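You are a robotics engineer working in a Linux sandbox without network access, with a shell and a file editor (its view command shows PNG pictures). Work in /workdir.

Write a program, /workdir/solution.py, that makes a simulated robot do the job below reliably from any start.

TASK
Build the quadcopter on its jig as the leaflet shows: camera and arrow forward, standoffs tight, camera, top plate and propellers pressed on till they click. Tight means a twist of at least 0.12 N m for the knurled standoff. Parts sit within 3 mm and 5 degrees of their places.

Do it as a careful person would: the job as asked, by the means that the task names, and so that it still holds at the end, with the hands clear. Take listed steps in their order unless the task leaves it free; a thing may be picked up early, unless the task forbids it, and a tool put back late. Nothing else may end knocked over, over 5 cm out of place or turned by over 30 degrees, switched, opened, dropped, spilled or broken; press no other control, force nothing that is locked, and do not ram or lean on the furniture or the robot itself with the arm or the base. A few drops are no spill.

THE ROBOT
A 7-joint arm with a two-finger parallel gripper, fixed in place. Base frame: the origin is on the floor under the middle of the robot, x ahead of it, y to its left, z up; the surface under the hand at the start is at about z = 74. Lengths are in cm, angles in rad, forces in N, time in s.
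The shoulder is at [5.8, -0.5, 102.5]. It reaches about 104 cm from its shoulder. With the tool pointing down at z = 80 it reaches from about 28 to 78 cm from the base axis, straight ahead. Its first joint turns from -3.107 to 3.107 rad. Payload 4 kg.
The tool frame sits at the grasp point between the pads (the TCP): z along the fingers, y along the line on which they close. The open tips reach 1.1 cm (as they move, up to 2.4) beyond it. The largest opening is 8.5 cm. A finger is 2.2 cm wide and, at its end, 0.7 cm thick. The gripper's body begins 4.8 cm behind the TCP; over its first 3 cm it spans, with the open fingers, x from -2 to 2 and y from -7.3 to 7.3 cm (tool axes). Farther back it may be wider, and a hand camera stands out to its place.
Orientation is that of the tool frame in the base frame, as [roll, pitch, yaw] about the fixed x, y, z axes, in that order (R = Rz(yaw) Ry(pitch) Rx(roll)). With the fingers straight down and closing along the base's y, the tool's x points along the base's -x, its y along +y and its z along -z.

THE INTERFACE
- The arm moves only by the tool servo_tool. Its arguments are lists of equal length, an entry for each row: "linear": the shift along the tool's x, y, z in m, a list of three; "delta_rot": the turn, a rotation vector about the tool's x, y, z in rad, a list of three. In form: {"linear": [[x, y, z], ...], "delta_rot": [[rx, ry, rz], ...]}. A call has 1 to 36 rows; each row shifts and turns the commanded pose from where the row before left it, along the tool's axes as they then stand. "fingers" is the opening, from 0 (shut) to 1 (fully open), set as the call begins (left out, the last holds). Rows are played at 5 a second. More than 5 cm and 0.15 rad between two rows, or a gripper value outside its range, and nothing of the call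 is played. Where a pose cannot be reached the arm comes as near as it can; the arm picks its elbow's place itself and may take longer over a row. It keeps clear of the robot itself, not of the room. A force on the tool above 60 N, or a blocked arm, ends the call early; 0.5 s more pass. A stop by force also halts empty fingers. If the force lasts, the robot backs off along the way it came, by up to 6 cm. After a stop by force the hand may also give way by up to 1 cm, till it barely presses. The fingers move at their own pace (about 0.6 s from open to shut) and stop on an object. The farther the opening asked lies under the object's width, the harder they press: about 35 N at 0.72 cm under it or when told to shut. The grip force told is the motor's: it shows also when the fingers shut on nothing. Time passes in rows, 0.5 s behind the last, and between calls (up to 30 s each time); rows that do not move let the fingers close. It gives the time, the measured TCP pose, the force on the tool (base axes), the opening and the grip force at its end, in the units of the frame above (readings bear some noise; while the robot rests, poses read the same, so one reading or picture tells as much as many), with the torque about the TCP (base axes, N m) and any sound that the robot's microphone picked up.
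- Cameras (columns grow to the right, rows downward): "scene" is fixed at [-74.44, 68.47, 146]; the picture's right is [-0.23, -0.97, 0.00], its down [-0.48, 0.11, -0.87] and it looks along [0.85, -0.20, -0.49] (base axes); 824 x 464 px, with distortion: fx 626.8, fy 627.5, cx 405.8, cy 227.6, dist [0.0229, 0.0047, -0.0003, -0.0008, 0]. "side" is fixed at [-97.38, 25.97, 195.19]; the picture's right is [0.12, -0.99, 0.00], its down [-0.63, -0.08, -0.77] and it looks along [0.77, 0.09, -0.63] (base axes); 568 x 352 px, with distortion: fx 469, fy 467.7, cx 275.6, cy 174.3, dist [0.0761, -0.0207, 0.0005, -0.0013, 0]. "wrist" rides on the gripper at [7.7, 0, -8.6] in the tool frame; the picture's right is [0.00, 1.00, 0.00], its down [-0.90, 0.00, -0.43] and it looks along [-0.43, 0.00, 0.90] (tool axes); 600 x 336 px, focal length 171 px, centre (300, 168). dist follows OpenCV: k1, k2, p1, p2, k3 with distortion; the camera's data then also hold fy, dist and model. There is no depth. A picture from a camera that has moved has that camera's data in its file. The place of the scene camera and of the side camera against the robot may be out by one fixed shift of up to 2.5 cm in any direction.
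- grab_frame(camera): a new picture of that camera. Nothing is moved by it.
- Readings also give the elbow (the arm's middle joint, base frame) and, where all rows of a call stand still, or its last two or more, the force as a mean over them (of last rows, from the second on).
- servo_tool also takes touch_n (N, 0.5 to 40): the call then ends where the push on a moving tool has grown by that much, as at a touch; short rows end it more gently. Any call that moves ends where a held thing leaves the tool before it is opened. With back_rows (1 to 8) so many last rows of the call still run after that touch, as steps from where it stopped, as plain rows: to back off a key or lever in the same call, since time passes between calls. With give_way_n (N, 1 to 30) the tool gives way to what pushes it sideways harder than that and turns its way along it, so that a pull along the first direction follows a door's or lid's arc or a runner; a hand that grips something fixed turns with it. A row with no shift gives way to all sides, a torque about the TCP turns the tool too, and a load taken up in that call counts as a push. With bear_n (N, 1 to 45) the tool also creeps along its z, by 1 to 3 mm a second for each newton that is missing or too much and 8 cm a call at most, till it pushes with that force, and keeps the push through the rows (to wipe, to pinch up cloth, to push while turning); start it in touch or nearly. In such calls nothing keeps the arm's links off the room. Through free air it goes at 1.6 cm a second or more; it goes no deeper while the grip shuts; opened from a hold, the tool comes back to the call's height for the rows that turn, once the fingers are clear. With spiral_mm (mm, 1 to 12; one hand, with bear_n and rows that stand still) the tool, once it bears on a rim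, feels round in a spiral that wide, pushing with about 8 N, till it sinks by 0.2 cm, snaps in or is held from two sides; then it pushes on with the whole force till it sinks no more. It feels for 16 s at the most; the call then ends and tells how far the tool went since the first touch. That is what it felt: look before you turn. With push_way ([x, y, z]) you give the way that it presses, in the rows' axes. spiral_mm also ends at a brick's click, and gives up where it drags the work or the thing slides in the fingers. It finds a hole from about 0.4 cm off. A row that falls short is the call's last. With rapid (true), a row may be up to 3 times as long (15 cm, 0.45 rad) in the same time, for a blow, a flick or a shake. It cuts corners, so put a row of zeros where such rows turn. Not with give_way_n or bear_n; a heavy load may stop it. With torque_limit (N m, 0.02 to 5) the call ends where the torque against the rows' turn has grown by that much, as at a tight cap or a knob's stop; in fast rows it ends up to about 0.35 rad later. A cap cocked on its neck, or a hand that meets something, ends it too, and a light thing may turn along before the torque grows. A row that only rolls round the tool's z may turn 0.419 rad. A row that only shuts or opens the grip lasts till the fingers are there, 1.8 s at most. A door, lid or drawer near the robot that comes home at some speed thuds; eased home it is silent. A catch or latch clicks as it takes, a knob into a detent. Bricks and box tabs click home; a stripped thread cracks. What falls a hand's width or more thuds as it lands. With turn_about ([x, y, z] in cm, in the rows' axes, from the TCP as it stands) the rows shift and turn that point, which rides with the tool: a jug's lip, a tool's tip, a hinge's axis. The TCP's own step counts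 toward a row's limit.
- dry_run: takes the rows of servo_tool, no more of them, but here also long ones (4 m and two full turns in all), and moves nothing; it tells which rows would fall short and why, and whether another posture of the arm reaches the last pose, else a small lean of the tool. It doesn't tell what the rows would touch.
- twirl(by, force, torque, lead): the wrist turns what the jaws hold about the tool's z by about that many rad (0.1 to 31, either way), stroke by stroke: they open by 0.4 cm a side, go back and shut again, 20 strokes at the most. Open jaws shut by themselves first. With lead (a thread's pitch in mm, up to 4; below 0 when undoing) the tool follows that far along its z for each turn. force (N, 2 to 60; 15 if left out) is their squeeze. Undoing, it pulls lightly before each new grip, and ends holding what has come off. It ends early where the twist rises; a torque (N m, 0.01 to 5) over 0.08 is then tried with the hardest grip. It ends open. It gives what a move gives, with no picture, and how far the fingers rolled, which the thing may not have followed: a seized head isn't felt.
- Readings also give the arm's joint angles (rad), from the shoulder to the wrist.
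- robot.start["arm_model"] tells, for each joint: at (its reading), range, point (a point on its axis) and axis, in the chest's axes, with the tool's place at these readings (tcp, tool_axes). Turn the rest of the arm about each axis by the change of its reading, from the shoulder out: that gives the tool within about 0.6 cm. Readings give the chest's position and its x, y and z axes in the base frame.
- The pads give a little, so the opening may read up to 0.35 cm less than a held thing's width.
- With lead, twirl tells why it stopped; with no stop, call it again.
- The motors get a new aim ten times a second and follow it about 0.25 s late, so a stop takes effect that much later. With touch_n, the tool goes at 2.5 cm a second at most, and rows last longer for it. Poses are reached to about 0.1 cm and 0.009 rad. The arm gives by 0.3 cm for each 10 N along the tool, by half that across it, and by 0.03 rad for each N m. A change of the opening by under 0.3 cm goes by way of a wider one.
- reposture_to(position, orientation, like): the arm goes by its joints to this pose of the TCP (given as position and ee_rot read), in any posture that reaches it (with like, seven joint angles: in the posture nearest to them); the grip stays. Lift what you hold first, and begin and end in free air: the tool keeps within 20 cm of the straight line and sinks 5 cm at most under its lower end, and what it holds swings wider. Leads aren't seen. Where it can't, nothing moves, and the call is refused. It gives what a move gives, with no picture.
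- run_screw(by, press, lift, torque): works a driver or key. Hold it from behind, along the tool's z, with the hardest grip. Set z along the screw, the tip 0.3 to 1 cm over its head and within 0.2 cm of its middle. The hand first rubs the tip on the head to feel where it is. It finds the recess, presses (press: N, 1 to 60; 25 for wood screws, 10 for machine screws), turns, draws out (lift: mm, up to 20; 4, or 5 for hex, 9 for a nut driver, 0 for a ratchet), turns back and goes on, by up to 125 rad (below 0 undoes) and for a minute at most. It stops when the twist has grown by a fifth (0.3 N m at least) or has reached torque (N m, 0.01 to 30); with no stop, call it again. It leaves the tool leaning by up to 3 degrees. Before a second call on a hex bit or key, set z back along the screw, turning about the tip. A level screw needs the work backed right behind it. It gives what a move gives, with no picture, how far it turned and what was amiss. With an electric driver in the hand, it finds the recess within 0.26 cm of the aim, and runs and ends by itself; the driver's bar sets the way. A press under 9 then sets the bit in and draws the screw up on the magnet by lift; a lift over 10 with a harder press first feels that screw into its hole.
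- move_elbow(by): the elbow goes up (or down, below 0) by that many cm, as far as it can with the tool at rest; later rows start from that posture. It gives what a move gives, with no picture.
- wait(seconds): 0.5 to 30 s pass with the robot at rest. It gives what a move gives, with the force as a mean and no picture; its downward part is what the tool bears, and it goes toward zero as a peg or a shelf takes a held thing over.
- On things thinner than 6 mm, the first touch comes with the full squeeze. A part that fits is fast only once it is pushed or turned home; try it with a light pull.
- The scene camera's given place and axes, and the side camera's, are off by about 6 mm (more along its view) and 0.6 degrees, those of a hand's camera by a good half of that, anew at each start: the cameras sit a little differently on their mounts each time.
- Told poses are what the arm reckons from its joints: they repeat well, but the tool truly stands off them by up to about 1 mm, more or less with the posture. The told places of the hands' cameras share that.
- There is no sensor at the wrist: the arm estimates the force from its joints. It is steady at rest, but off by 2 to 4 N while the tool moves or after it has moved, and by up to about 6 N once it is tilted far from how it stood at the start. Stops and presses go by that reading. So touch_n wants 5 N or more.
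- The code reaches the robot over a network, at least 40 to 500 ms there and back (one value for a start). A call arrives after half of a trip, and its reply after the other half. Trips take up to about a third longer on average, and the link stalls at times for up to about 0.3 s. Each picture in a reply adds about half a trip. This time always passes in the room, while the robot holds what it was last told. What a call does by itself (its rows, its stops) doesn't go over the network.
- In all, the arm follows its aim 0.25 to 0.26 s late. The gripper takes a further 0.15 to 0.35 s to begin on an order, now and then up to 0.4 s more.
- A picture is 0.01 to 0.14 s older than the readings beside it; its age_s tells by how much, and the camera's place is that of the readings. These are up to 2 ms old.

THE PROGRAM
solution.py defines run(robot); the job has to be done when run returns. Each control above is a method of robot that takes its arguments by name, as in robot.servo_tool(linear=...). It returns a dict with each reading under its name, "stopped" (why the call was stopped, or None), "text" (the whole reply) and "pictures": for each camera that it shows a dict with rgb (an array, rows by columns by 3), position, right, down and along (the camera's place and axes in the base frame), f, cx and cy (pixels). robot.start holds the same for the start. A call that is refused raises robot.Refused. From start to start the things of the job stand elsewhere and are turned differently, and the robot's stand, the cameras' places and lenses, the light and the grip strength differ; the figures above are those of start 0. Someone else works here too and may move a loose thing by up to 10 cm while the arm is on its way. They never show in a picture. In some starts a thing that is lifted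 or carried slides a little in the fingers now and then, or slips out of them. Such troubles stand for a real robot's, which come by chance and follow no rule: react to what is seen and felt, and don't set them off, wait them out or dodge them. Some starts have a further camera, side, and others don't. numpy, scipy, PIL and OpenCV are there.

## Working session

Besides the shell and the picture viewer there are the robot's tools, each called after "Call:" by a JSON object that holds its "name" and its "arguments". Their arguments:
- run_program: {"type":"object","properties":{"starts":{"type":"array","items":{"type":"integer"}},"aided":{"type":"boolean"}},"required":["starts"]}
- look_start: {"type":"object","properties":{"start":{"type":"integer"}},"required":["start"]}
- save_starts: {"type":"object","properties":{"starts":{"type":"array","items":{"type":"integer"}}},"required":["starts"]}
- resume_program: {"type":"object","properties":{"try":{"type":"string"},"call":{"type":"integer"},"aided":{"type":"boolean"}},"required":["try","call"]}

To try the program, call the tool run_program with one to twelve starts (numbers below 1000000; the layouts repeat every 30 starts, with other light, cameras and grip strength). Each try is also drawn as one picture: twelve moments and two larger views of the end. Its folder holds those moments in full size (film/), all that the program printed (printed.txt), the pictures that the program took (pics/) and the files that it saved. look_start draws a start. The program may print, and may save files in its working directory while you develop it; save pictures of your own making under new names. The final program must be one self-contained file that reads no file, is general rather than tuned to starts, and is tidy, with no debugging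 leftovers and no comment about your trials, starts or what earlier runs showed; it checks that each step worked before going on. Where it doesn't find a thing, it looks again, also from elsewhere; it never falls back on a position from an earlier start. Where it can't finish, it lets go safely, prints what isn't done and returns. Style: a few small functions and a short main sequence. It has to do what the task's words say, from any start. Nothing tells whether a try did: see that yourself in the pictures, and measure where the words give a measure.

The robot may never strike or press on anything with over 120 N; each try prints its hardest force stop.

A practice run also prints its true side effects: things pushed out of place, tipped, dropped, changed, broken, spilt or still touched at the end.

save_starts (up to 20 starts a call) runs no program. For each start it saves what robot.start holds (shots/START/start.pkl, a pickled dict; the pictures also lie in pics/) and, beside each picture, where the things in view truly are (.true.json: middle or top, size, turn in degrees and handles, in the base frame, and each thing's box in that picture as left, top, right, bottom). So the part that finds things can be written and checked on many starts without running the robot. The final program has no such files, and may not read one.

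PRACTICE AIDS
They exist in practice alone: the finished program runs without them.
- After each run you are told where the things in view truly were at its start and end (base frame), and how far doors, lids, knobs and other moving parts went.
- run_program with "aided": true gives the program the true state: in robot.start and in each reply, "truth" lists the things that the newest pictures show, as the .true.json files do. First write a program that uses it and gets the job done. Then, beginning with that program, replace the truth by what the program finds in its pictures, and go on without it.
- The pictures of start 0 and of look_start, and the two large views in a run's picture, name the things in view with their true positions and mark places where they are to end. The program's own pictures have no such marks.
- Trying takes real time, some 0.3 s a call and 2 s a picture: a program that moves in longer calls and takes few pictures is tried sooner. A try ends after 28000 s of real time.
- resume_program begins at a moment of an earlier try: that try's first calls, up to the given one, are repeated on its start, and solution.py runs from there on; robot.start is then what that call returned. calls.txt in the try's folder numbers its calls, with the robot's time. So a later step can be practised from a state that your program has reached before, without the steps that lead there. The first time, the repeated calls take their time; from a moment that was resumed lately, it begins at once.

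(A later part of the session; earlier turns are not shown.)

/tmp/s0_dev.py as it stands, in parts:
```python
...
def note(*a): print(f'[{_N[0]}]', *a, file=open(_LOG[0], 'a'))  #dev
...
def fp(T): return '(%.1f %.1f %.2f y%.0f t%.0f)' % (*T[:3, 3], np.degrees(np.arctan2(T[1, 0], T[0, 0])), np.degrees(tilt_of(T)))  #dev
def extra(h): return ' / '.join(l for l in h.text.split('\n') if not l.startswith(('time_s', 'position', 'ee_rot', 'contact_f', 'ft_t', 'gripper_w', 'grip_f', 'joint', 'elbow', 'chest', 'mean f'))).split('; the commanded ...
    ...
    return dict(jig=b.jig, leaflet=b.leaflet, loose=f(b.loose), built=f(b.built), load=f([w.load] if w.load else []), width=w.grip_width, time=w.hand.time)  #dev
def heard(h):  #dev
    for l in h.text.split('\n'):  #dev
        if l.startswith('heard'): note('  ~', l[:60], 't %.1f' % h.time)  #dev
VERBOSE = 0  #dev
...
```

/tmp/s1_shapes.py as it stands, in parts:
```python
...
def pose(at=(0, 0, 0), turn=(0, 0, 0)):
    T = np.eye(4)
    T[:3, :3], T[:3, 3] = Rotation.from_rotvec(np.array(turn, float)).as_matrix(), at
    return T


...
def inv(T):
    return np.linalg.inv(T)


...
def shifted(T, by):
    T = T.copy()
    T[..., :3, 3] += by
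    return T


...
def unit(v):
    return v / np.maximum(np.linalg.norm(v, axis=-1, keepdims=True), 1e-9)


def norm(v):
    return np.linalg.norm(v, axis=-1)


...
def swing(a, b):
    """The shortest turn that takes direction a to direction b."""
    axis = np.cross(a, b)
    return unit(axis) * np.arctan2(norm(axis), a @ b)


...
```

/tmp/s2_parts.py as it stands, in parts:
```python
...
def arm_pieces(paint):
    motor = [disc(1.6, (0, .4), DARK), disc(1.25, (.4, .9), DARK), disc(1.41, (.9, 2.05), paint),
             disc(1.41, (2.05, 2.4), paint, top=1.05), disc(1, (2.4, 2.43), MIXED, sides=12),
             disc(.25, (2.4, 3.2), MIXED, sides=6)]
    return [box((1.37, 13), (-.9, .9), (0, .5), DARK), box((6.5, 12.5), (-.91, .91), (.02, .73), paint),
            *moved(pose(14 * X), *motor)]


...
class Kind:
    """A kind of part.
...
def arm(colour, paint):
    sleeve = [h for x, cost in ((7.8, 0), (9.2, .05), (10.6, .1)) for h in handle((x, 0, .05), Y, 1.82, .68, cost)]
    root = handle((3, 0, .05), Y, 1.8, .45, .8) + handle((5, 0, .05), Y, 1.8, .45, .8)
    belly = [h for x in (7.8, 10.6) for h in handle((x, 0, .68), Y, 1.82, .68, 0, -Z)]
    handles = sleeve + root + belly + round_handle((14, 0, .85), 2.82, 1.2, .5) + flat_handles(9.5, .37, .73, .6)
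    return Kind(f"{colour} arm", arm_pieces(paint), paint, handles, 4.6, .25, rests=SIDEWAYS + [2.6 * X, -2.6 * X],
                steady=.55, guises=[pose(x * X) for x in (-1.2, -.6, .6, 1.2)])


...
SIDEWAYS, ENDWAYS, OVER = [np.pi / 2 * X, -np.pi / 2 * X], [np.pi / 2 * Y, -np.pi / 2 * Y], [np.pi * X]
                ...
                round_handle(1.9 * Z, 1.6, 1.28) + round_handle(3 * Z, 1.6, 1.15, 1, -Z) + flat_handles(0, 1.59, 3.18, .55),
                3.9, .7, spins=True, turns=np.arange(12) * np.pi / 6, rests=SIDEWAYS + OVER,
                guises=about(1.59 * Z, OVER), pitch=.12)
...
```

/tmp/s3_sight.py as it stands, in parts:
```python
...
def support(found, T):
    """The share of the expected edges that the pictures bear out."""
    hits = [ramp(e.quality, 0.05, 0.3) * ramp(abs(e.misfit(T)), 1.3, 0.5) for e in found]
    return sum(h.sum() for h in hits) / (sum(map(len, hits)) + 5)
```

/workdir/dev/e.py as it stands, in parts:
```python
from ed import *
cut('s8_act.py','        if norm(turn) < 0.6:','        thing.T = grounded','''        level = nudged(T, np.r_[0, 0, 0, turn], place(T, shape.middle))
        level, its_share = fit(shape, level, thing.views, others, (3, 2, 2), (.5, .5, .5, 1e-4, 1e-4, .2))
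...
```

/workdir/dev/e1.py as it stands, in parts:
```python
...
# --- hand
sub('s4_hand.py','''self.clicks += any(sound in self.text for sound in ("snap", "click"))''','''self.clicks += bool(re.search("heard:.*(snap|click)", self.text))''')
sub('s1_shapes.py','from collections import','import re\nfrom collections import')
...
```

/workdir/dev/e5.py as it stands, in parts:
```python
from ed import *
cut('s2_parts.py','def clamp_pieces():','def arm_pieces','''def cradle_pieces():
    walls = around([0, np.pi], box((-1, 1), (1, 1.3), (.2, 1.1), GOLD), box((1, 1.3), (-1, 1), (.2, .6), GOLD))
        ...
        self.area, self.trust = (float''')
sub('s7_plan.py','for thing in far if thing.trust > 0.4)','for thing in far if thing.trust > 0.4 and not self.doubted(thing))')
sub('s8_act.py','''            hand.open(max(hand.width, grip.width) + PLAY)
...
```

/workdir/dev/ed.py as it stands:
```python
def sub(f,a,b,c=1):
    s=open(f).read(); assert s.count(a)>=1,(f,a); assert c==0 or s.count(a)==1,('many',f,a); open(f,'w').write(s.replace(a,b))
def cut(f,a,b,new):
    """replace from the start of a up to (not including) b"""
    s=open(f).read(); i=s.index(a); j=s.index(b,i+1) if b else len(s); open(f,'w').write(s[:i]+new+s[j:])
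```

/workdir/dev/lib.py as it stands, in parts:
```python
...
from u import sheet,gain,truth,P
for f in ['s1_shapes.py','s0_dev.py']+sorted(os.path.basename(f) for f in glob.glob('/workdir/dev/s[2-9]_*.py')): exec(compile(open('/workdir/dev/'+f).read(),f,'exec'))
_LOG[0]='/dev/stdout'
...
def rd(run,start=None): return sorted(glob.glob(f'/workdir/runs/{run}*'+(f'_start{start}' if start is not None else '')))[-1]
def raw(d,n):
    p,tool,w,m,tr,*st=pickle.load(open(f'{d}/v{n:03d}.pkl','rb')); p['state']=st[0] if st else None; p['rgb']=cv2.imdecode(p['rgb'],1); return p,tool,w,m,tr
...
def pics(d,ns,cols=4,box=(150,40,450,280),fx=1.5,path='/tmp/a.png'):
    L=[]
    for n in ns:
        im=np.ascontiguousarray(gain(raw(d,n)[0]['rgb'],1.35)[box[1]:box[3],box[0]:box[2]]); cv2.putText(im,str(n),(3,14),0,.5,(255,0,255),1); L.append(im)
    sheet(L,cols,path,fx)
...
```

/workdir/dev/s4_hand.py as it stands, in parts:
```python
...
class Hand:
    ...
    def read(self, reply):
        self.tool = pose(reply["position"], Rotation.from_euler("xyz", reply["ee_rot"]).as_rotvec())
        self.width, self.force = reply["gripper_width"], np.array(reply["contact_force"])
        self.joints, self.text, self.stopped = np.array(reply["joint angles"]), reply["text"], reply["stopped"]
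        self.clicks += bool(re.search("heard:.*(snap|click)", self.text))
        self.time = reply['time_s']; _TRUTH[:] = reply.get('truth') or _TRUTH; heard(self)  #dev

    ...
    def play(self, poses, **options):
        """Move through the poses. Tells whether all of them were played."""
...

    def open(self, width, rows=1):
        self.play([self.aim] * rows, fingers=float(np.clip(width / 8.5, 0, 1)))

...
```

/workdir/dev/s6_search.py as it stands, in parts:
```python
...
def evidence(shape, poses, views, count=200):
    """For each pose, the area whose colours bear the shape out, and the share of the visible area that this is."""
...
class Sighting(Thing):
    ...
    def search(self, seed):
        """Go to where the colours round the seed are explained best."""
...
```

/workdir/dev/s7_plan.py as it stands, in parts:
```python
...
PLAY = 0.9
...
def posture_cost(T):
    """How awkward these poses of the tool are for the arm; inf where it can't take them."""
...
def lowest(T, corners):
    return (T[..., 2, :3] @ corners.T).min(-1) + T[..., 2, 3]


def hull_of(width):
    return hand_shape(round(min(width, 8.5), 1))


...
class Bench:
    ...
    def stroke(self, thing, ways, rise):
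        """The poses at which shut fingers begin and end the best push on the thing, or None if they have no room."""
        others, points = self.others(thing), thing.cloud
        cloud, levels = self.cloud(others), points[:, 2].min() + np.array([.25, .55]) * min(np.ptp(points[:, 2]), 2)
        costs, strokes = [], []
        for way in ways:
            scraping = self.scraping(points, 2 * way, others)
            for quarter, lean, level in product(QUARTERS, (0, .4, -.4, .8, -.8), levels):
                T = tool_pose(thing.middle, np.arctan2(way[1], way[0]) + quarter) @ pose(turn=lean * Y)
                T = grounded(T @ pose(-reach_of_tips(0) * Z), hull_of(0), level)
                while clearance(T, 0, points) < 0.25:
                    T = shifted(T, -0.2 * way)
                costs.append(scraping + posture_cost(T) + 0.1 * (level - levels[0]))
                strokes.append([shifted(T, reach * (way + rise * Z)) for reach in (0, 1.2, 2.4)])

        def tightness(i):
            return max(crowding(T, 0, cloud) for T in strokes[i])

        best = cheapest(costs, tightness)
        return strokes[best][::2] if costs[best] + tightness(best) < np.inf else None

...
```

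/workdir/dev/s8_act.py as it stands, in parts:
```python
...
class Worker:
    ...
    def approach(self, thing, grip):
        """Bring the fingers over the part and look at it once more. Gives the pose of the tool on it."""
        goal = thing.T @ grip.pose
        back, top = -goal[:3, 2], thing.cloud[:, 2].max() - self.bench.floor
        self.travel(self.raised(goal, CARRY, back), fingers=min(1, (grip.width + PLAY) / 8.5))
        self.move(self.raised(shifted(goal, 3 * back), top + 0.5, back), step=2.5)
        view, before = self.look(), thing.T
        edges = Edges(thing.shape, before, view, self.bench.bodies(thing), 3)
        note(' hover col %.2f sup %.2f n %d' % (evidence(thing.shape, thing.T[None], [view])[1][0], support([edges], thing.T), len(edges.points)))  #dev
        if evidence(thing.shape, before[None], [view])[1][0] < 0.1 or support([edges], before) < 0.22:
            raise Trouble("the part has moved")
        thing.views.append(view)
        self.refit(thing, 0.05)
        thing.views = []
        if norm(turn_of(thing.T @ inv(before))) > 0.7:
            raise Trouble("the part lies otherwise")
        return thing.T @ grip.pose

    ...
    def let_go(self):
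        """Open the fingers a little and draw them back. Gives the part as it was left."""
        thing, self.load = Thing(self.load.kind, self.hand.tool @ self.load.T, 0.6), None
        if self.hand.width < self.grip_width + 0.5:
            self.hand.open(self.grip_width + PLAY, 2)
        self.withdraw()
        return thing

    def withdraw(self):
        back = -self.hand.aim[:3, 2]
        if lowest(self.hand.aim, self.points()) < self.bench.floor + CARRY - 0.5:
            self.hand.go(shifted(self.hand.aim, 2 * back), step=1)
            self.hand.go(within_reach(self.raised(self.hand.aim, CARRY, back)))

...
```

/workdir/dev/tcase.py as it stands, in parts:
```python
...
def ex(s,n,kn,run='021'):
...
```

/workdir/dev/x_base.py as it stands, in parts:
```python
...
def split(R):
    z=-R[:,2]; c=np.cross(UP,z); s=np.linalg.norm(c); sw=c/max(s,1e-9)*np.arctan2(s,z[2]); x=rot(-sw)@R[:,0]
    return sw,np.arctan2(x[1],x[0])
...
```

```bash
cd /workdir/dev && python3 - <<'E'
from ed import *
sub('s2_parts.py','''    return Kind(f"{colour} arm", arm_pieces(paint), paint, handles, 4.6, .25, rests=SIDEWAYS + [2.6 * X, -2.6 * X],
                steady=.55, guises=[pose(x * X) for x in (-1.2, -.6, .6, 1.2)])''','''    rests = [swing(unit(np.array([x, side * y, z])), Z) for x, y, z in ((.054, .99, -.105), (.14, .565, -.81)) for side in (-1, 1)]
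    return Kind(f"{colour} arm", arm_pieces(paint), paint, handles, 4.6, .25, rests=rests, steady=.55,
                guises=[pose(x * X) for x in (-1.2, -.6, .6, 1.2)])''')
sub('s2_parts.py','''turns=np.arange(12) * np.pi / 6, rests=SIDEWAYS + OVER,''','''turns=np.arange(12) * np.pi / 6, rests=[1.46 * X, -1.46 * X] + OVER,''')
E
cat > t.py <<'E'
from tcase import *
for a in [(8,64,'red arm'),(12,52,'red arm'),(12,59,'red arm'),(11,64,'blue arm'),(11,77,'blue arm'),(2,70,'blue arm')]: ex(*a,'022')
pics(rd('022',2),[70,71,72],3,(100,20,500,300),1.2)
E
OMP_NUM_THREADS=1 python3 t.py; for s in 7 15 17; do echo == $s; grep -B1 -A1 'shove' ../runs/022_start$s/log.txt | grep -v "joints\|--" | uniq | cut -c1-170; done
```

```text
--- 8 64 red arm
  t 2.1
  first red arm t 0.2
  grip [ 9.5 -1.8  0.4] 0.73 lean 90 cost 1.20 tool lean 7 release tilt 29 rest 0 toollean 61 low -0.10
  way out [0. 0. 0.] t 0.0
--- 12 52 red arm
  t 0.7
  first red arm t 0.0
  grip [ 9.4 -1.9  0.4] 0.73 lean 90 cost 2.51 tool lean 29 release tilt 29 rest 0 toollean 61 low 0.35
  way out [0. 0. 0.] t 0.0
--- 12 59 red arm
  t 1.0
  first red arm t 0.1
  grip [ 9.5 -1.8  0.4] 0.73 lean 90 cost 1.85 tool lean 7 release tilt 29 rest 0 toollean 61 low -0.10
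  way out [0. 0. 0.] t 0.0
--- 11 64 blue arm
  t 1.8
  first blue arm t 0.1
  grip [9.5 1.8 0.4] 0.73 lean 90 cost 1.47 tool lean 7 release tilt 29 rest 0 toollean 61 low -0.10
  way out [0. 0. 0.] t 0.0
--- 11 77 blue arm
  t 1.4
  first blue arm t 0.0
  grip [9.5 1.8 0.4] 0.73 lean 90 cost 1.49 tool lean 7 release tilt 29 rest 0 toollean 61 low -0.10
  way out [0. 0. 0.] t 0.0
--- 2 70 blue arm
  t 2.7
  first blue arm t 0.3
  grip [9.5 1.8 0.4] 0.73 lean 90 cost 2.75 tool lean 55 release tilt 29 rest 0 toollean 61 low -0.10
  way out [0. 0. 0.] t 0.0
== 7
[49]  fit red propeller (10.6 34.7 1.76 y11 t180) sup 0.80 
[49]  shove 0.65 (10.6 34.7 1.76 y11 t180) (11.1 32.1 2.79 y-169 t180) [ 2.  -1.3  1.6]
[52]  fit red propeller (10.6 35.1 1.76 y13 t180) sup 0.86 
[52]  shove 0.65 (10.6 35.1 1.76 y13 t180) (11.2 32.6 2.79 y-167 t180) [ 2.  -1.3  1.6]
[55]  fit red propeller (10.4 35.6 1.76 y-168 t180) sup 0.86 
[55]  shove 0.65 (10.4 35.6 1.76 y-168 t180) (11.0 33.1 2.79 y-168 t180) [ 2.  -1.3  1.6]
[58]  fit red propeller (10.4 36.0 1.76 y-165 t180) sup 0.86 
[58]  shove 0.65 (10.4 36.0 1.76 y-165 t180) (9.8 38.4 2.79 y105 t180) [-2.1  1.2  1.6]
[61]  fit red propeller (11.4 33.4 0.99 y-145 t94) sup 0.74 
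[160]  fit blue propeller (21.7 -34.0 1.76 y149 t180) sup 0.89 T(0 -0 0 t180)
[160]  shove 0.65 (21.7 -34.0 1.76 y149 t180) (20.5 -36.1 2.79 y-121 t180) [ 0.6 -2.3  1.6]
[163]  fit blue propeller (23.6 -31.2 0.93 y-37 t91) sup 0.70 T(1 -0 -0 t90)
== 15
[34]  fit blue propeller (17.9 49.1 1.77 y-160 t180) sup 0.89 
[34]  shove 0.65 (17.9 49.1 1.77 y-160 t180) (18.7 46.8 2.80 y110 t180) [ 2.2 -1.   1.6]
[37]  fit blue propeller (17.0 52.1 0.92 y20 t90) sup 0.63 
[113]  fit red propeller (18.6 -30.0 1.74 y101 t180) sup 0.88 T(0 0 -1 t180)
[113]  shove 0.65 (18.6 -30.0 1.74 y101 t180) (21.1 -29.6 2.78 y-79 t180) [1.4 2.  1.6]
[116]  fit red propeller (17.8 -30.2 1.74 y99 t180) sup 0.89 
[116]  shove 0.65 (17.8 -30.2 1.74 y99 t180) (20.4 -29.7 2.78 y-81 t180) [1.4 2.  1.6]
[119]  fit red propeller (17.3 -30.3 1.74 y99 t180) sup 0.89 T(0 0 -1 t180)
[119]  shove 0.65 (17.3 -30.3 1.74 y99 t180) (19.9 -29.9 2.78 y-81 t180) [1.4 1.9 1.6]
[122]  fit red propeller (16.6 -30.5 1.74 y-81 t180) sup 0.90 T(1 -0 -1 t180)
[122]  shove 0.65 (16.6 -30.5 1.74 y-81 t180) (19.0 -30.1 2.78 y-171 t180) [1.4 1.9 1.6]
[125]  fit red propeller (15.4 -30.8 1.74 y-87 t180) sup 0.89 T(1 0 -1 t180)
[125]  shove 0.65 (15.4 -30.8 1.74 y-87 t180) (18.0 -30.7 2.78 y-87 t180) [1.6 1.8 1.6]
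[128]  fit red propeller (14.9 -30.9 1.74 y-88 t180) sup 0.89 T(-0 0 -1 t180)
[128]  shove 0.65 (14.9 -30.9 1.74 y-88 t180) (17.3 -30.8 2.78 y-178 t180) [1.6 1.8 1.6]
[131]  fit red propeller (12.3 -31.2 1.34 y94 t111) sup 0.77 T(1 0 -1 t115)
== 17
[34]  fit blue propeller (17.2 -45.5 1.53 y0 t131) sup 0.81 T(0 -0 -1 t135)
[34]  shove 0.65 (17.2 -45.5 1.53 y0 t131) (17.3 -48.4 2.85 y-180 t180) [ 1.7 -1.7  1.6]
[37]  fit blue propeller (17.3 -44.3 0.93 y-174 t89) sup 0.74 T(-0 0 -0 t90)
[123]  fit red propeller (9.2 -19.0 1.75 y-23 t180) sup 0.81 T(0 0 0 t180)
[123]  shove 0.65 (9.2 -19.0 1.75 y-23 t180) (10.2 -16.8 2.79 y-113 t180) [-0.9  2.2  1.6]
[126]  fit red propeller (8.1 -20.2 1.63 y-12 t138) sup 0.88 T(-1 0 0 t139)
[126]  shove 0.65 (8.1 -20.2 1.63 y-12 t138) (8.8 -17.3 2.87 y-102 t180) [-1.3  2.   1.6]
[129]  fit red propeller (8.2 -19.9 1.55 y-1 t133) sup 0.88 T(-1 -0 -1 t135)
[129]  shove 0.65 (8.2 -19.9 1.55 y-1 t133) (8.3 -17.0 2.86 y179 t180) [-1.7  1.7  1.6]
[132]  fit red propeller (8.5 -18.7 1.75 y-3 t180) sup 0.84 T(-1 0 0 t180)
[132]  shove 0.65 (8.5 -18.7 1.75 y-3 t180) (8.7 -16.3 2.79 y-93 t180) [-1.6  1.8  1.6]
[135]  fit red propeller (8.6 -19.1 1.75 y1 t180) sup 0.88 T(0 -0 0 t180)
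[135]  shove 0.65 (8.6 -19.1 1.75 y1 t180) (8.5 -16.7 2.79 y91 t180) [-1.7  1.7  1.6]
[135]  straight [ 1.05  0.4  -0.12  1.58  0.05  1.16 -0.05]
[138]  fit red propeller (8.6 -20.2 1.69 y4 t143) sup 0.82 T(-1 0 -0 t142)
[138]  shove 0.65 (8.6 -20.2 1.69 y4 t143) (8.4 -17.5 2.88 y-176 t180) [-1.8  1.6  1.6]
[141]  fit red propeller (8.9 -15.7 0.90 y175 t90) sup 0.58 T(-1 1 -0 t90)
```

View /tmp/a.png

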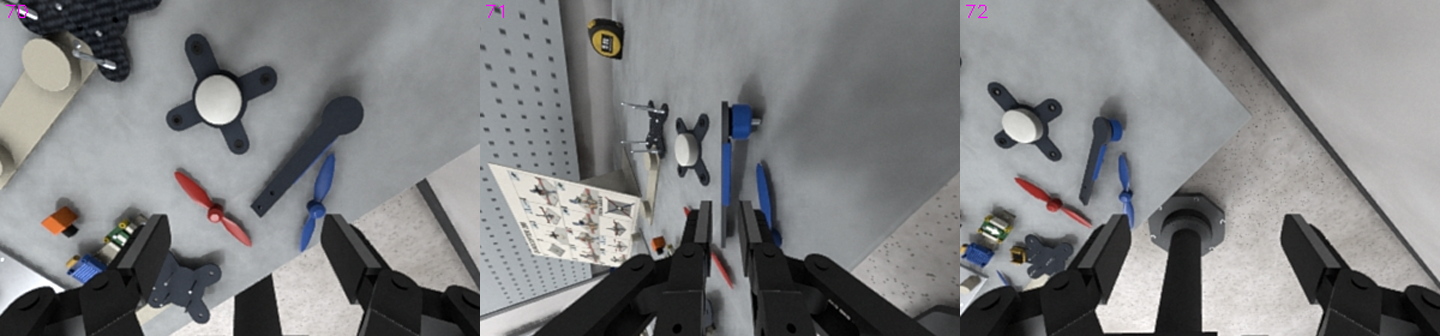

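```bash
cd /workdir/dev && cat > t.py <<'E'
import glob,re
for f in sorted(glob.glob('/workdir/runs/022*/log.txt')):
    L=open(f).read().split('\n')
    for i,l in enumerate(L):
        m=re.search(r'shove 0.65 \(.*? y(-?\d+) t(\d+)\) \(.*? y(-?\d+) t(\d+)\)',l)
        if m:
            nx=next((x for x in L[i+1:] if ' fit ' in x),''); t=re.search(r' t(\d+)\) sup',nx)
            d=(int(m[1])-int(m[3]))%180; print(f[-12:-8],'perp' if 45<d<135 else 'para',m[2],'tool',m[4],'->',t and t[1],end=' | ')
print()
for f in sorted(glob.glob('/workdir/runs/0[12][721]*/log.txt')):
    if not re.search('/0(17|21|22)_',f): continue
    L=open(f).read().split('\n')
    for i,l in enumerate(L):
        m=re.search(r'hover col (\S+) sup (\S+)',l)
        if m and (float(m[1])<.3 or float(m[2])<.35):
            pv=next(x for x in L[i::-1] if ' fit ' in x); nx=next((x for x in L[i+1:] if ' fit ' in x),'')
            print(f[-20:-8],m[1],m[2],'|',pv[:62],'|',nx.split('(')[1][:28] if nx else '')
E
python3 t.py
```

```text
rt11 para 180 tool 180 -> 90 | rt12 perp 180 tool 180 -> 89 | rt12 perp 180 tool 180 -> 90 | rt13 perp 180 tool 180 -> 133 | rt13 perp 133 tool 180 -> 90 | rt13 para 180 tool 180 -> 90 | rt15 perp 180 tool 180 -> 90 | rt15 para 180 tool 180 -> 180 | rt15 para 180 tool 180 -> 180 | rt15 para 180 tool 180 -> 180 | rt15 perp 180 tool 180 -> 180 | rt15 para 180 tool 180 -> 180 | rt15 perp 180 tool 180 -> 111 | rt17 para 131 tool 180 -> 89 | rt17 perp 180 tool 180 -> 138 | rt17 perp 138 tool 180 -> 133 | rt17 para 133 tool 180 -> 180 | rt17 perp 180 tool 180 -> 180 | rt17 perp 180 tool 180 -> 143 | rt17 para 143 tool 180 -> 90 | art2 para 131 tool 180 -> 90 | art2 perp 131 tool 180 -> 87 | art6 perp 180 tool 180 -> 90 | art6 para 134 tool 180 -> 90 | art7 para 180 tool 180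 -> 180 | art7 para 180 tool 180 -> 180 | art7 para 180 tool 180 -> 180 | art7 perp 180 tool 180 -> 94 | art7 perp 180 tool 180 -> 91 | art8 perp 180 tool 180 -> 98 | art9 perp 132 tool 180 -> 93 | 
/017_start11 -0.89 0.00 | [31]  fit red propeller (-8.5 2.3 0.56 y-79 t0) sup 0.96  | -5.2 -3.4 0.56 y-80 t0) sup 
/017_start12 0.70 0.29 | [179]  fit blue propeller (18.0 25.0 0.68 y171 t24) sup 0.92 T | 18.0 24.9 0.70 y171 t25) sup
/017_start13 0.28 0.51 | [31]  fit standoff (-1.7 -6.7 0.61 y36 t1) sup 0.76 T(-1 -0 1  | -1.6 -6.7 0.67 y39 t0) sup 0
/017_start16 0.72 0.33 | [101]  fit red arm (-0.2 -0.6 4.92 y-40 t8) sup 0.64 T(0 0 0 t | -0.2 -0.5 4.82 y-40 t8) sup 
s/017_start8 0.03 0.06 | [31]  fit red propeller (-9.5 -2.3 0.02 y-154 t0) sup 0.86  | -9.5 -2.5 0.36 y-154 t0) sup
/021_start20 -0.55 0.01 | [89]  fit clamp plate (0.4 39.9 0.00 y26 t0) sup 0.86 T(1 -1 0 | 7.7 41.5 0.00 y26 t0) sup 0.
/021_start20 0.75 0.33 | [191]  fit top plate (-25.4 29.1 0.00 y-41 t0) sup 0.84 T(-1 - | -25.4 29.1 0.00 y-41 t0) sup
/021_start20 0.60 0.14 | [252]  fit blue propeller (7.1 15.1 0.96 y16 t88) sup 0.59  | 7.2 15.1 0.95 y15 t92) sup 0
/021_start20 0.12 0.22 | [259]  fit blue propeller (7.2 15.1 0.95 y15 t92) sup 0.52  | 7.2 15.1 0.90 y16 t84) sup 0
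/021_start20 0.51 0.27 | [293]  fit blue propeller (7.2 15.1 0.90 y16 t84) sup 0.57  | 7.2 15.1 0.90 y16 t86) sup 0
/021_start25 0.85 0.33 | [217]  fit standoff (3.3 -2.3 5.01 y179 t90) sup 0.73 T(0 -1 0 | 3.3 -2.3 5.02 y179 t90) sup 
/021_start25 0.88 0.16 | [231]  fit standoff (3.0 -2.1 4.81 y-179 t90) sup 0.68 T(-1 -0 | 3.1 -2.2 5.05 y-179 t90) sup
/021_start25 0.89 0.26 | [258]  fit standoff (3.7 0.1 2.67 y-72 t33) sup 0.40 T(7 3 10  | 2.6 -1.5 5.21 y-71 t146) sup
/021_start29 -0.90 0.00 | [31]  fit blue propeller (1.0 5.4 0.51 y11 t0) sup 0.89 T(-1 1 | -4.0 6.3 0.51 y11 t0) sup 0.
/021_start29 0.56 0.18 | [44]  fit red propeller (4.0 -11.0 0.60 y143 t0) sup 0.81 T(-1 | 4.1 -10.9 0.51 y144 t0) sup 
/021_start29 0.61 0.07 | [73]  fit blue arm (-17.4 -27.2 -0.01 y-82 t0) sup 0.74 T(-1 0 | -17.4 -27.3 -0.01 y-82 t0) s
s/021_start3 0.72 0.29 | [172]  fit blue arm (0.2 -0.1 3.83 y-136 t4) sup 0.84 T(0 0 0  | 0.2 -0.1 3.81 y-136 t4) sup 
/022_start11 0.38 0.10 | [64]  fit blue arm (13.6 -50.7 0.82 y73 t105) sup 0.55 T(-2 -0 | 13.8 -50.8 0.97 y74 t96) sup
/022_start11 0.33 0.11 | [77]  fit blue arm (16.1 -53.4 0.79 y90 t105) sup 0.57 T(-2 -0 | -11.5 -37.7 -0.01 y-83 t0) s
/022_start12 0.50 0.15 | [52]  fit red arm (10.7 -43.7 1.59 y-88 t90) sup 0.53 T(1 0 -4 | 10.5 -43.7 1.00 y-88 t114) s
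/022_start13 0.25 0.62 | [55]  fit red arm (11.7 -48.6 0.84 y-169 t96) sup 0.81 T(-1 -0 | 11.7 -48.6 0.85 y-169 t96) s
/022_start13 0.14 0.29 | [121]  fit red propeller (5.4 -50.8 0.87 y-33 t90) sup 0.74  | 5.5 -50.8 0.92 y-33 t90) sup
/022_start15 0.22 0.65 | [64]  fit red arm (21.8 -45.4 0.86 y-156 t96) sup 0.87 T(0 0 - | 21.9 -45.4 0.87 y-156 t97) s
s/022_start2 0.06 0.34 | [70]  fit blue arm (16.0 37.8 0.78 y106 t144) sup 0.81 T(-0 1  | -5.4 -10.1 0.57 y97 t0) sup 
s/022_start8 0.26 0.36 | [43]  fit red propeller (6.3 53.3 0.92 y13 t90) sup 0.53  | 6.3 53.3 0.97 y13 t92) sup 0
s/022_start8 0.63 0.10 | [64]  fit red arm (13.9 59.3 1.63 y-82 t90) sup 0.51 T(-0 -1 - | 1.7 -43.6 -0.01 y-152 t2) su
s/022_start8 -0.95 0.00 | [112]  fit blue propeller (21.7 35.4 0.92 y73 t90) sup 0.51 T( | 22.2 41.4 0.92 y73 t90) sup 
s/022_start8 0.21 0.31 | [125]  fit blue propeller (0.8 37.1 0.92 y102 t90) sup 0.49 T( | 0.9 37.1 0.92 y102 t90) sup 
s/022_start8 0.47 0.30 | [131]  fit blue propeller (0.9 36.9 0.92 y-81 t90) sup 0.53 T( | 0.9 37.0 1.04 y-82 t96) sup 
```

```bash
cd /workdir/dev && python3 - <<'E'
from ed import *
sub('s7_plan.py','''costs.append(scraping + posture_cost(T) + 0.1 * (level - levels[0]))''','''costs.append(scraping + posture_cost(T) + 0.1 * (level - levels[0]) + rise * abs(np.sin(quarter)))''')
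sub('s8_act.py','''        if evidence(thing.shape, before[None], [view])[1][0] < 0.1 or support([edges], before) < 0.22:
''','''        if support([edges], before) < max(0.2, 0.32 - evidence(thing.shape, before[None], [view])[1][0]):
''')
E
cat ../runs/022_start7/printed.txt; grep -v joints ../runs/022_start7/log.txt | sed -n 3,140p | cut -c1-150
```

```text
red propeller o0 o0 o4 o0 r180 r180 r180 r180 r94 r0
blue arm o0 o90 o0 o95 r96 r0
speed controller o8 o7 o11 o0 r180 r0
blue propeller o0 o180 r180 r91 r0
built 0 t 1101 cpu 122
[22] == GYM red propeller t 72
[25]  fit red propeller (15.3 -8.0 0.03 y-94 t0) sup 0.92 
[25]  plan aside at -1.2 0.0 2.2 w 1.8 lean 60 cost 3.58
[26]  hover col 0.70 sup 0.88 n 225
[26]  fit red propeller (15.3 -8.0 0.03 y-94 t0) sup 0.92 
[26]  shut 1.79 of 1.80 [-2.  2.  0.]
[27]  held [-0.2 -0.0 -0.5 0.0 0.1 0.4] sup 0.78 w 1.79 
[28]  held [0.0 -0.0 -0.1 0.0 0.1 0.0] sup 0.70 w 1.79 
[28]  aside (8.4 38.6 5.75 y59 t121) [-0.0 2.1 -2.8 -0.3 -0.1 -0.1] [-0.  1.  5.]
[31]  fit red propeller (5.9 35.0 0.66 y-127 t0) sup 0.88 
[31]  plan aside at -0.9 0.2 1.8 w 1.8 lean 60 cost 3.12
[32]  hover col 0.78 sup 0.78 n 201
[32]  fit red propeller (5.9 35.0 0.67 y-127 t0) sup 0.86 
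[32]  shut 1.77 of 1.80 [-1.  1. -0.]
[33]  held [-0.9 0.4 -0.7 -0.5 2.2 0.2] sup 0.81 w 1.77 
[34]  held [-0.2 0.0 -0.1 -0.1 0.3 -0.3] sup 0.79 w 1.77 
[34]  aside (7.5 38.6 5.68 y22 t118) [0.2 0.9 -0.9 -0.4 -0.2 -0.0] [1. 1. 5.]
[37]  fit red propeller (4.9 35.5 0.07 y-146 t4) sup 0.92 
[37]  plan aside at -1.2 0.0 2.2 w 1.8 lean 60 cost 3.18
[38]  hover col 0.89 sup 0.88 n 224
[38]  fit red propeller (4.9 35.5 0.07 y-146 t4) sup 0.92 
[38]  shut 1.79 of 1.80 [-1.  2. -1.]
[39]  held [-0.3 0.7 -0.5 -0.6 -0.1 -0.2] sup 0.73 w 1.79 
[40]  held [0.0 -0.0 -0.2 0.0 0.1 0.0] sup 0.73 w 1.79 
[40]  aside (8.4 38.6 5.73 y57 t121) [0.4 2.5 -2.7 -0.1 -0.0 0.3] [-0. -0.  5.]
[40]  straight [ 0.82  0.4  -0.13  1.58  0.06  1.17 -0.05]
[43]  fit red propeller (5.6 34.8 0.68 y54 t0) sup 0.80 
[43]  plan aside at 0.9 -0.2 1.8 w 1.8 lean 60 cost 3.12
[44]  hover col 0.77 sup 0.80 n 201
[44]  fit red propeller (5.6 34.8 0.67 y54 t0) sup 0.82 
[44]  shut 1.77 of 1.80 [-0.  2.  0.]
[45]  held [-1.6 0.4 -1.2 -5.2 2.8 2.6] sup 0.76 w 1.77 
[46]  held [-0.1 -0.0 0.0 -0.2 0.1 -0.4] sup 0.71 w 1.77 
[46]  aside (7.3 37.6 5.78 y13 t118) [-0.2 -1.9 -0.1 0.3 -0.4 -0.0] [-2.  0.  5.]
[49]  fit red propeller (10.6 34.7 1.76 y11 t180) sup 0.80 
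[49]  shove 0.65 (10.6 34.7 1.76 y11 t180) (11.1 32.1 2.79 y-169 t180) [ 2.  -1.3  1.6]
[52]  fit red propeller (10.6 35.1 1.76 y13 t180) sup 0.86 
[52]  shove 0.65 (10.6 35.1 1.76 y13 t180) (11.2 32.6 2.79 y-167 t180) [ 2.  -1.3  1.6]
[55]  fit red propeller (10.4 35.6 1.76 y-168 t180) sup 0.86 
[55]  shove 0.65 (10.4 35.6 1.76 y-168 t180) (11.0 33.1 2.79 y-168 t180) [ 2.  -1.3  1.6]
[58]  fit red propeller (10.4 36.0 1.76 y-165 t180) sup 0.86 
[58]  shove 0.65 (10.4 36.0 1.76 y-165 t180) (9.8 38.4 2.79 y105 t180) [-2.1  1.2  1.6]
[61]  fit red propeller (11.4 33.4 0.99 y-145 t94) sup 0.74 
[61]  plan aside at 0.0 1.8 2.3 w 1.8 lean 80 cost 1.88
[62]  hover col 0.75 sup 0.78 n 216
[62]  fit red propeller (11.4 33.4 0.96 y-145 t92) sup 0.75 
[62]  shut 1.79 of 1.80 [ 1.  0. -0.]
[63]  held [0.3 -0.1 -0.3 0.1 2.3 -0.1] sup 0.86 w 1.79 
[64]  held [-0.0 -0.0 0.0 -0.2 0.7 -0.1] sup 0.90 w 1.79 
[64]  aside (4.0 37.7 0.27 y-172 t17) [-0.0 -0.1 -0.6 -0.3 0.0 -0.2] [ 1. -1.  1.]
[64]  straight [ 1.01  0.4  -0.09  1.58  0.04  1.16 -0.04]
[67]  fit red propeller (4.0 37.9 0.03 y8 t0) sup 0.89 
[67] == GYM blue arm t 454
[70]  fit blue arm (-9.5 -15.6 1.49 y-89 t0) sup 0.80 T(0 -0 -0 t0)
[70]  plan aside at 14.0 0.3 3.4 w 2.8 lean 20 cost 7.77
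[71]  hover col 0.83 sup 0.74 n 209
[71]  fit blue arm (-9.5 -15.6 1.49 y-89 t0) sup 0.79 T(1 -0 -0 t0)
[71]  shut 2.81 of 2.82 [ 1. -2.  1.]
[72]  held [-0.1 0.1 -0.2 -0.3 0.3 -0.5] sup 0.84 w 2.81 T(1 -0 0 t0)
[73]  held [-0.1 0.1 0.1 0.1 0.4 0.1] sup 0.86 w 2.81 T(-0 -0 -1 t70)
[73]  aside (20.0 28.4 1.55 y100 t70) [-0.4 0.3 1.6 0.1 0.2 -0.2] [ 0.  0. -0.]
[73]  straight [-0.87  0.4  -0.17  1.58  0.07  1.17 -0.07]
[76]  fit blue arm (20.4 28.4 1.61 y98 t90) sup 0.58 T(1 1 -4 t96)
[76]  plan aside at 9.5 1.8 0.4 w 0.7 lean 90 cost 2.94
[77]  hover col 0.76 sup 0.35 n 84
[77]  fit blue arm (20.3 28.4 1.03 y98 t97) sup 0.72 T(0 0 -0 t96)
[77]  shut 0.83 of 0.73 [ 1. -2.  0.]
[78]  held [0.2 -0.5 -1.4 1.2 1.2 -0.3] sup 0.69 w 0.83 T(1 -0 -2 t97)
[79]  held [0.0 0.0 0.0 -0.1 0.2 -0.1] sup 0.83 w 0.83 T(1 -2 0 t150)
[79]  aside (4.9 58.6 2.85 y-12 t149) [-0.2 -0.3 4.4 0.6 0.1 0.1] [ 1. -2.  2.]
[82]  fit blue arm (5.4 61.5 0.01 y-15 t0) sup 0.85 T(-0 -0 -0 t0)
[82]  plan aside at 14.0 0.1 3.3 w 2.8 lean 10 cost 7.54
[83]  hover col 0.64 sup 0.80 n 224
[83]  fit blue arm (5.4 61.5 0.01 y-15 t0) sup 0.85 T(-0 -0 -0 t0)
[83]  shut 2.81 of 2.82 [-0.  0.  1.]
[84]  held [0.4 0.5 -0.0 0.2 -1.0 0.3] sup 0.94 w 2.81 T(-0 -1 0 t0)
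[85]  held [0.3 0.1 -0.2 0.1 -0.2 0.0] sup 0.90 w 2.81 T(-0 -0 -0 t70)
[85]  aside (3.2 46.6 1.51 y58 t69) [0.6 -0.5 1.0 0.5 -0.2 0.2] [ 1. -0.  0.]
[88]  fit blue arm (3.6 46.2 0.94 y57 t95) sup 0.65 T(-0 -0 -0 t96)
[88]  plan aside at 9.5 1.8 0.4 w 0.7 lean 90 cost 2.81
[89]  hover col 0.65 sup 0.50 n 86
[89]  fit blue arm (3.6 46.2 0.95 y57 t95) sup 0.64 T(-0 -0 -0 t96)
[89]  shut 0.83 of 0.73 [ 1. -1. -1.]
[90]  held [0.0 0.0 -0.2 -0.2 0.3 0.0] sup 0.79 w 0.83 T(1 -0 -0 t96)
[91]  held [-0.0 0.0 -0.1 -0.2 -0.0 0.0] sup 0.74 w 0.83 T(1 -0 0 t149)
[91]  aside (4.8 53.7 2.85 y21 t149) [0.4 -0.5 -2.5 -0.7 -0.1 -0.0] [ 2. -2.  1.]
[91]  straight [ 0.43  0.4  -0.12  1.58  0.05  1.16 -0.04]
[94]  fit blue arm (4.4 54.1 0.88 y24 t96) sup 0.60 T(0 -1 0 t96)
[94]  plan aside at 9.5 1.8 0.4 w 0.7 lean 90 cost 1.20
[95]  hover col 0.61 sup 0.47 n 87
[95]  fit blue arm (4.4 54.1 0.91 y24 t96) sup 0.61 T(0 -1 0 t96)
[95]  shut 0.83 of 0.73 [ 2. -2. -0.]
[96]  held [0.0 0.7 -0.1 0.3 0.3 -0.1] sup 0.77 w 0.83 T(1 -1 -1 t96)
[97]  held [-0.0 -0.0 -0.1 -0.1 -0.0 -0.1] sup 0.68 w 0.83 T(-0 0 -1 t30)
[97]  aside (12.5 62.3 0.83 y-53 t29) [-0.0 -1.1 2.2 -0.4 0.0 0.0] [-1.  2.  3.]
[100]  fit blue arm (12.6 62.1 0.01 y-55 t0) sup 0.88 T(-0 -1 -0 t0)
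[100] == GYM speed controller t 710
[103]  fit speed controller (9.5 18.4 1.46 y0 t8) sup 0.45 T(0 -0 -0 t9)
[103]  first bottom plate
[106]  fit bottom plate (5.8 16.5 1.05 y-27 t13) sup 0.29 T(-13 9 3 t15)
[106]  not found bottom plate (5.7 16.7 1.12 y-112 t11) 0.3 T(-11 7 2 t15)
[109] look round [ 5. 16.  4.] [('flight', 0.44), ('camera', 0.52), ('speed ', 0.19), ('clamp ', 0.7), ('bottom', 0.62)]
[112]  fit speed controller (9.5 18.4 1.48 y1 t7) sup 0.79 T(0 -1 -1 t9)
[112]  first bottom plate
[115]  fit bottom plate (5.8 16.5 0.00 y-25 t0) sup 0.33 T(-8 11 12 t15)
[115]  first speed controller
[118]  fit speed controller (9.5 18.6 1.27 y92 t15) sup 0.69 T(5 1 2 t9)
[118]  first bottom plate
[121]  fit bottom plate (5.3 16.0 0.52 y149 t0) sup 0.26 T(-7 4 7 t15)
[121]  not found bottom plate (6.0 15.4 0.96 y-32 t10) 0.3 T(-2 1 3 t15)
[124] look round [ 6. 15.  3.] [('flight', 0.41), ('speed ', 0.3), ('camera', 0.53), ('clamp ', 0.65), ('bottom', 0.62)]
[127]  fit speed controller (9.5 18.5 1.23 y90 t11) sup 0.69 T(6 -0 2 t9)
[127]  first bottom plate
[130]  fit bottom plate (6.1 15.4 1.36 y56 t15) sup 0.63 T(1 -1 -0 t15)
[130]  plan aside at 3.2 -0.0 3.8 w 6.8 lean 10 cost 0.23
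[131]  hover col 0.90 sup 0.66 n 190
[131]  fit bottom plate (6.1 15.4 1.37 y56 t15) sup 0.65 T(1 -1 -0 t15)
[131]  shut 6.76 of 6.76 [ 1. -1. -0.]
[132]  held [0.0 0.1 -0.1 0.1 0.2 0.2] sup 0.94 w 6.76 T(1 -0 0 t15)
[133]  held [0.0 0.0 -0.0 0.1 -0.1 0.0] sup 0.83 w 6.76 T(0 -0 0 t0)
[133]  aside (1.0 19.0 0.00 y-9 t0) [0.3 -0.6 -0.0 -0.2 0.1 -0.1] [ 1. -0.  0.]
[136]  fit speed controller (9.5 18.5 1.22 y0 t0) sup 0.88 T(-0 -1 -0 t0)
[136]  plan aside at 1.1 1.1 1.8 w 5.0 lean 60 cost 4.79
[137]  hover col 0.77 sup 0.74 n 173
[137]  fit speed controller (9.5 18.5 1.24 y0 t0) sup 0.85 T(-0 -1 -0 t0)
[137]  shut 4.97 of 5.00 [-2.  2. -0.]
[138]  held [-0.2 -0.0 -0.0 -0.4 0.7 -0.5] sup 0.89 w 4.97 T(0 -0 -0 t0)
[139]  held [-0.2 -0.0 0.1 0.5 -0.8 -0.1] sup 0.85 w 4.97 T(-0 -1 -0 t110)
[139]  aside (18.6 36.1 2.60 y95 t110) [0.6 0.3 0.3 0.5 0.1 -0.1] [-0.  0.  0.]
[142]  fit speed controller (21.3 37.5 0.82 y62 t180) sup 0.89 T(1 -1 -0 t180)
[142]  plan aside at -2.4 -0.0 -1.4 w 3.7 lean 120 cost 3.78
[143]  hover col 0.93 sup 0.84 n 184
[143]  fit speed controller (21.4 37.5 0.82 y62 t180) sup 0.89 T(1 -1 -0 t180)
[143]  shut 3.72 of 3.72 [ 1. -2.  0.]
[144]  held [0.3 0.2 0.5 -0.1 -0.4 -0.1] sup 0.90 w 3.72 T(1 -1 0 t180)
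[145]  held [-0.1 0.0 0.1 -0.2 0.3 -0.1] sup 0.91 w 3.72 T(-0 -0 -0 t69)
[145]  aside (19.2 36.1 1.75 y-159 t69) [-0.1 -0.1 0.0 -0.2 -0.1 0.0] [1. 0. 1.]
[145]  straight [-0.83  0.4  -0.2   1.58  0.08  1.17 -0.07]
```

```bash
cd /workdir/dev && python3 - <<'E'
from ed import *
sub('s0_dev.py','''def heard(h):  #dev
''','''def heard(h):  #dev
    if (h.stopped and 'changed by as much' not in h.stopped and 'torque asked' not in h.stopped) or norm(h.force) > 28: note('  STOP', h.force.round(0), extra(h)[:160], 't %.1f' % h.time)  #dev
''')
sub('s8_act.py','''        if self.hand.width < self.grip_width + 0.5:
            self.hand.open(self.grip_width + PLAY, 2)
        self.withdraw()
''','''        hand, width = self.hand, self.grip_width + PLAY
        if hand.width < self.grip_width + 0.5:
            hand.open(width, 2, max(0, self.bench.floor - lowest(hand.aim, hull_of(width).corners)))
        self.withdraw()
''')
sub('s4_hand.py','''    def open(self, width, rows=1):
        self.play([self.aim] * rows, fingers''','''    def open(self, width, rows=1, rise=0):
        self.play([shifted(self.aim, rise * Z)] * rows, fingers''')
E
cat > t.py <<'E'
from tcase import *
lib.VERBOSE=1
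for a in [(7,106,'bottom plate'),(7,115,'bottom plate'),(7,121,'bottom plate')]:
    st=raw(rd('022',7),a[1])[0]['state']; print([(n,fp(inv(st['jig'])@T),round(t,2)) for n,T,t in st['loose'] if n in('bottom plate','clamp plate','speed controller')])
    ex(*a,'022')
pics(rd('022',7),[104,105,106],3,(100,20,500,300),1.2)
E
OMP_NUM_THREADS=1 python3 t.py > /tmp/o.txt 2>&1; OMP_NUM_THREADS=1 python3 -u t.py | cat
```

```text
[('bottom plate', '(5.7 16.7 1.12 y-112 t11)', np.float64(0.19)), ('clamp plate', '(-10.1 4.8 0.52 y-2 t0)', np.float64(0.75)), ('speed controller', '(9.5 18.4 1.46 y0 t8)', np.float64(0.45))]
--- 7 106 bottom plate
[0]   ? speed controller (9.5 18.3 2.12 y1 t169) area 7.5 of 14.7 trust 0.41 sup 0.46
[0]   ? speed controller (9.5 18.4 1.49 y0 t7) area 7.2 of 14.7 trust 0.45 sup 0.45
[0]   ? speed controller (9.5 18.4 1.48 y0 t7) area 7.2 of 14.7 trust 0.45 sup 0.45
[0]   ? blue arm (10.8 25.2 3.48 y-111 t138) area 4.5 of 30.1 trust 0.30 sup 0.10
[0]   ? bottom plate (6.1 15.4 1.38 y145 t15) area 38.1 of 83.7 trust 0.92 sup 0.67
[0]  fit bottom plate (6.1 15.4 1.38 y145 t15) sup 0.67 T(1 -1 -1 t15)
  t 1.6
  first bottom plate t 0.1
  grip [-0.   3.2  3.8] 6.76 lean 10 cost 0.23 tool lean 6 release tilt 0 rest 0 toollean 10 low 2.01
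  way out [0. 0. 0.] t 0.0
[('bottom plate', '(6.1 15.4 1.36 y56 t14)', np.float64(0.6)), ('clamp plate', '(-10.1 4.8 0.56 y-2 t0)', np.float64(0.7)), ('speed controller', '(9.5 18.4 1.48 y1 t7)', np.float64(0.79))]
--- 7 115 bottom plate
[0]   ? speed controller (9.5 18.4 1.80 y2 t163) area 7.3 of 14.7 trust 0.42 sup 0.42
[0]   ? speed controller (9.5 18.5 1.34 y1 t15) area 5.7 of 14.7 trust 0.38 sup 0.47
[0]   ? blue arm (-4.0 14.4 3.53 y6 t147) area 4.7 of 30.1 trust 0.21 sup 0.17
[0]   ? bottom plate (6.2 15.4 0.79 y55 t6) area 39.5 of 83.7 trust 0.90 sup 0.43
[0]   ? bottom plate (5.7 15.6 0.77 y59 t9) area 39.1 of 83.7 trust 0.91 sup 0.28
[0]   ? bottom plate (6.1 15.4 1.41 y145 t14) area 38.7 of 83.7 trust 0.92 sup 0.67
[0]  fit bottom plate (6.1 15.4 1.35 y145 t14) sup 0.66 T(1 -1 -0 t15)
  t 1.2
  first bottom plate t 0.0
  grip [-0.   3.2  3.8] 6.76 lean 10 cost 0.23 tool lean 6 release tilt 0 rest 0 toollean 10 low 2.01
  way out [0. 0. 0.] t 0.0
[('bottom plate', '(6.0 15.4 0.96 y-32 t10)', np.float64(0.25)), ('clamp plate', '(-10.1 4.8 0.56 y-2 t0)', np.float64(0.7)), ('speed controller', '(9.5 18.6 1.27 y92 t15)', np.float64(0.69))]
--- 7 121 bottom plate
[0]   ? speed controller (9.6 18.5 1.70 y3 t166) area 8.4 of 14.7 trust 0.48 sup 0.45
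[0]   ? speed controller (9.5 18.7 1.14 y2 t25) area 7.4 of 14.7 trust 0.47 sup 0.49
[0]   ? bottom plate (5.8 15.6 0.91 y-31 t10) area 38.4 of 83.7 trust 0.89 sup 0.24
[0]   ? bottom plate (6.1 15.7 0.90 y-29 t10) area 36.8 of 83.7 trust 0.88 sup 0.23
[0]   ? bottom plate (6.2 15.4 0.65 y-36 t6) area 38.9 of 83.7 trust 0.91 sup 0.39
[0]   ? bottom plate (6.1 15.4 1.38 y-124 t14) area 37.9 of 83.7 trust 0.90 sup 0.65
[0]  fit bottom plate (6.1 15.4 1.35 y-124 t14) sup 0.65 T(1 -1 -0 t15)
  t 1.4
  first bottom plate t 0.0
  grip [-3.2  0.   3.8] 6.76 lean 10 cost 0.23 tool lean 6 release tilt 0 rest 0 toollean 10 low 2.01
  way out [0. 0. 0.] t 0.0
```

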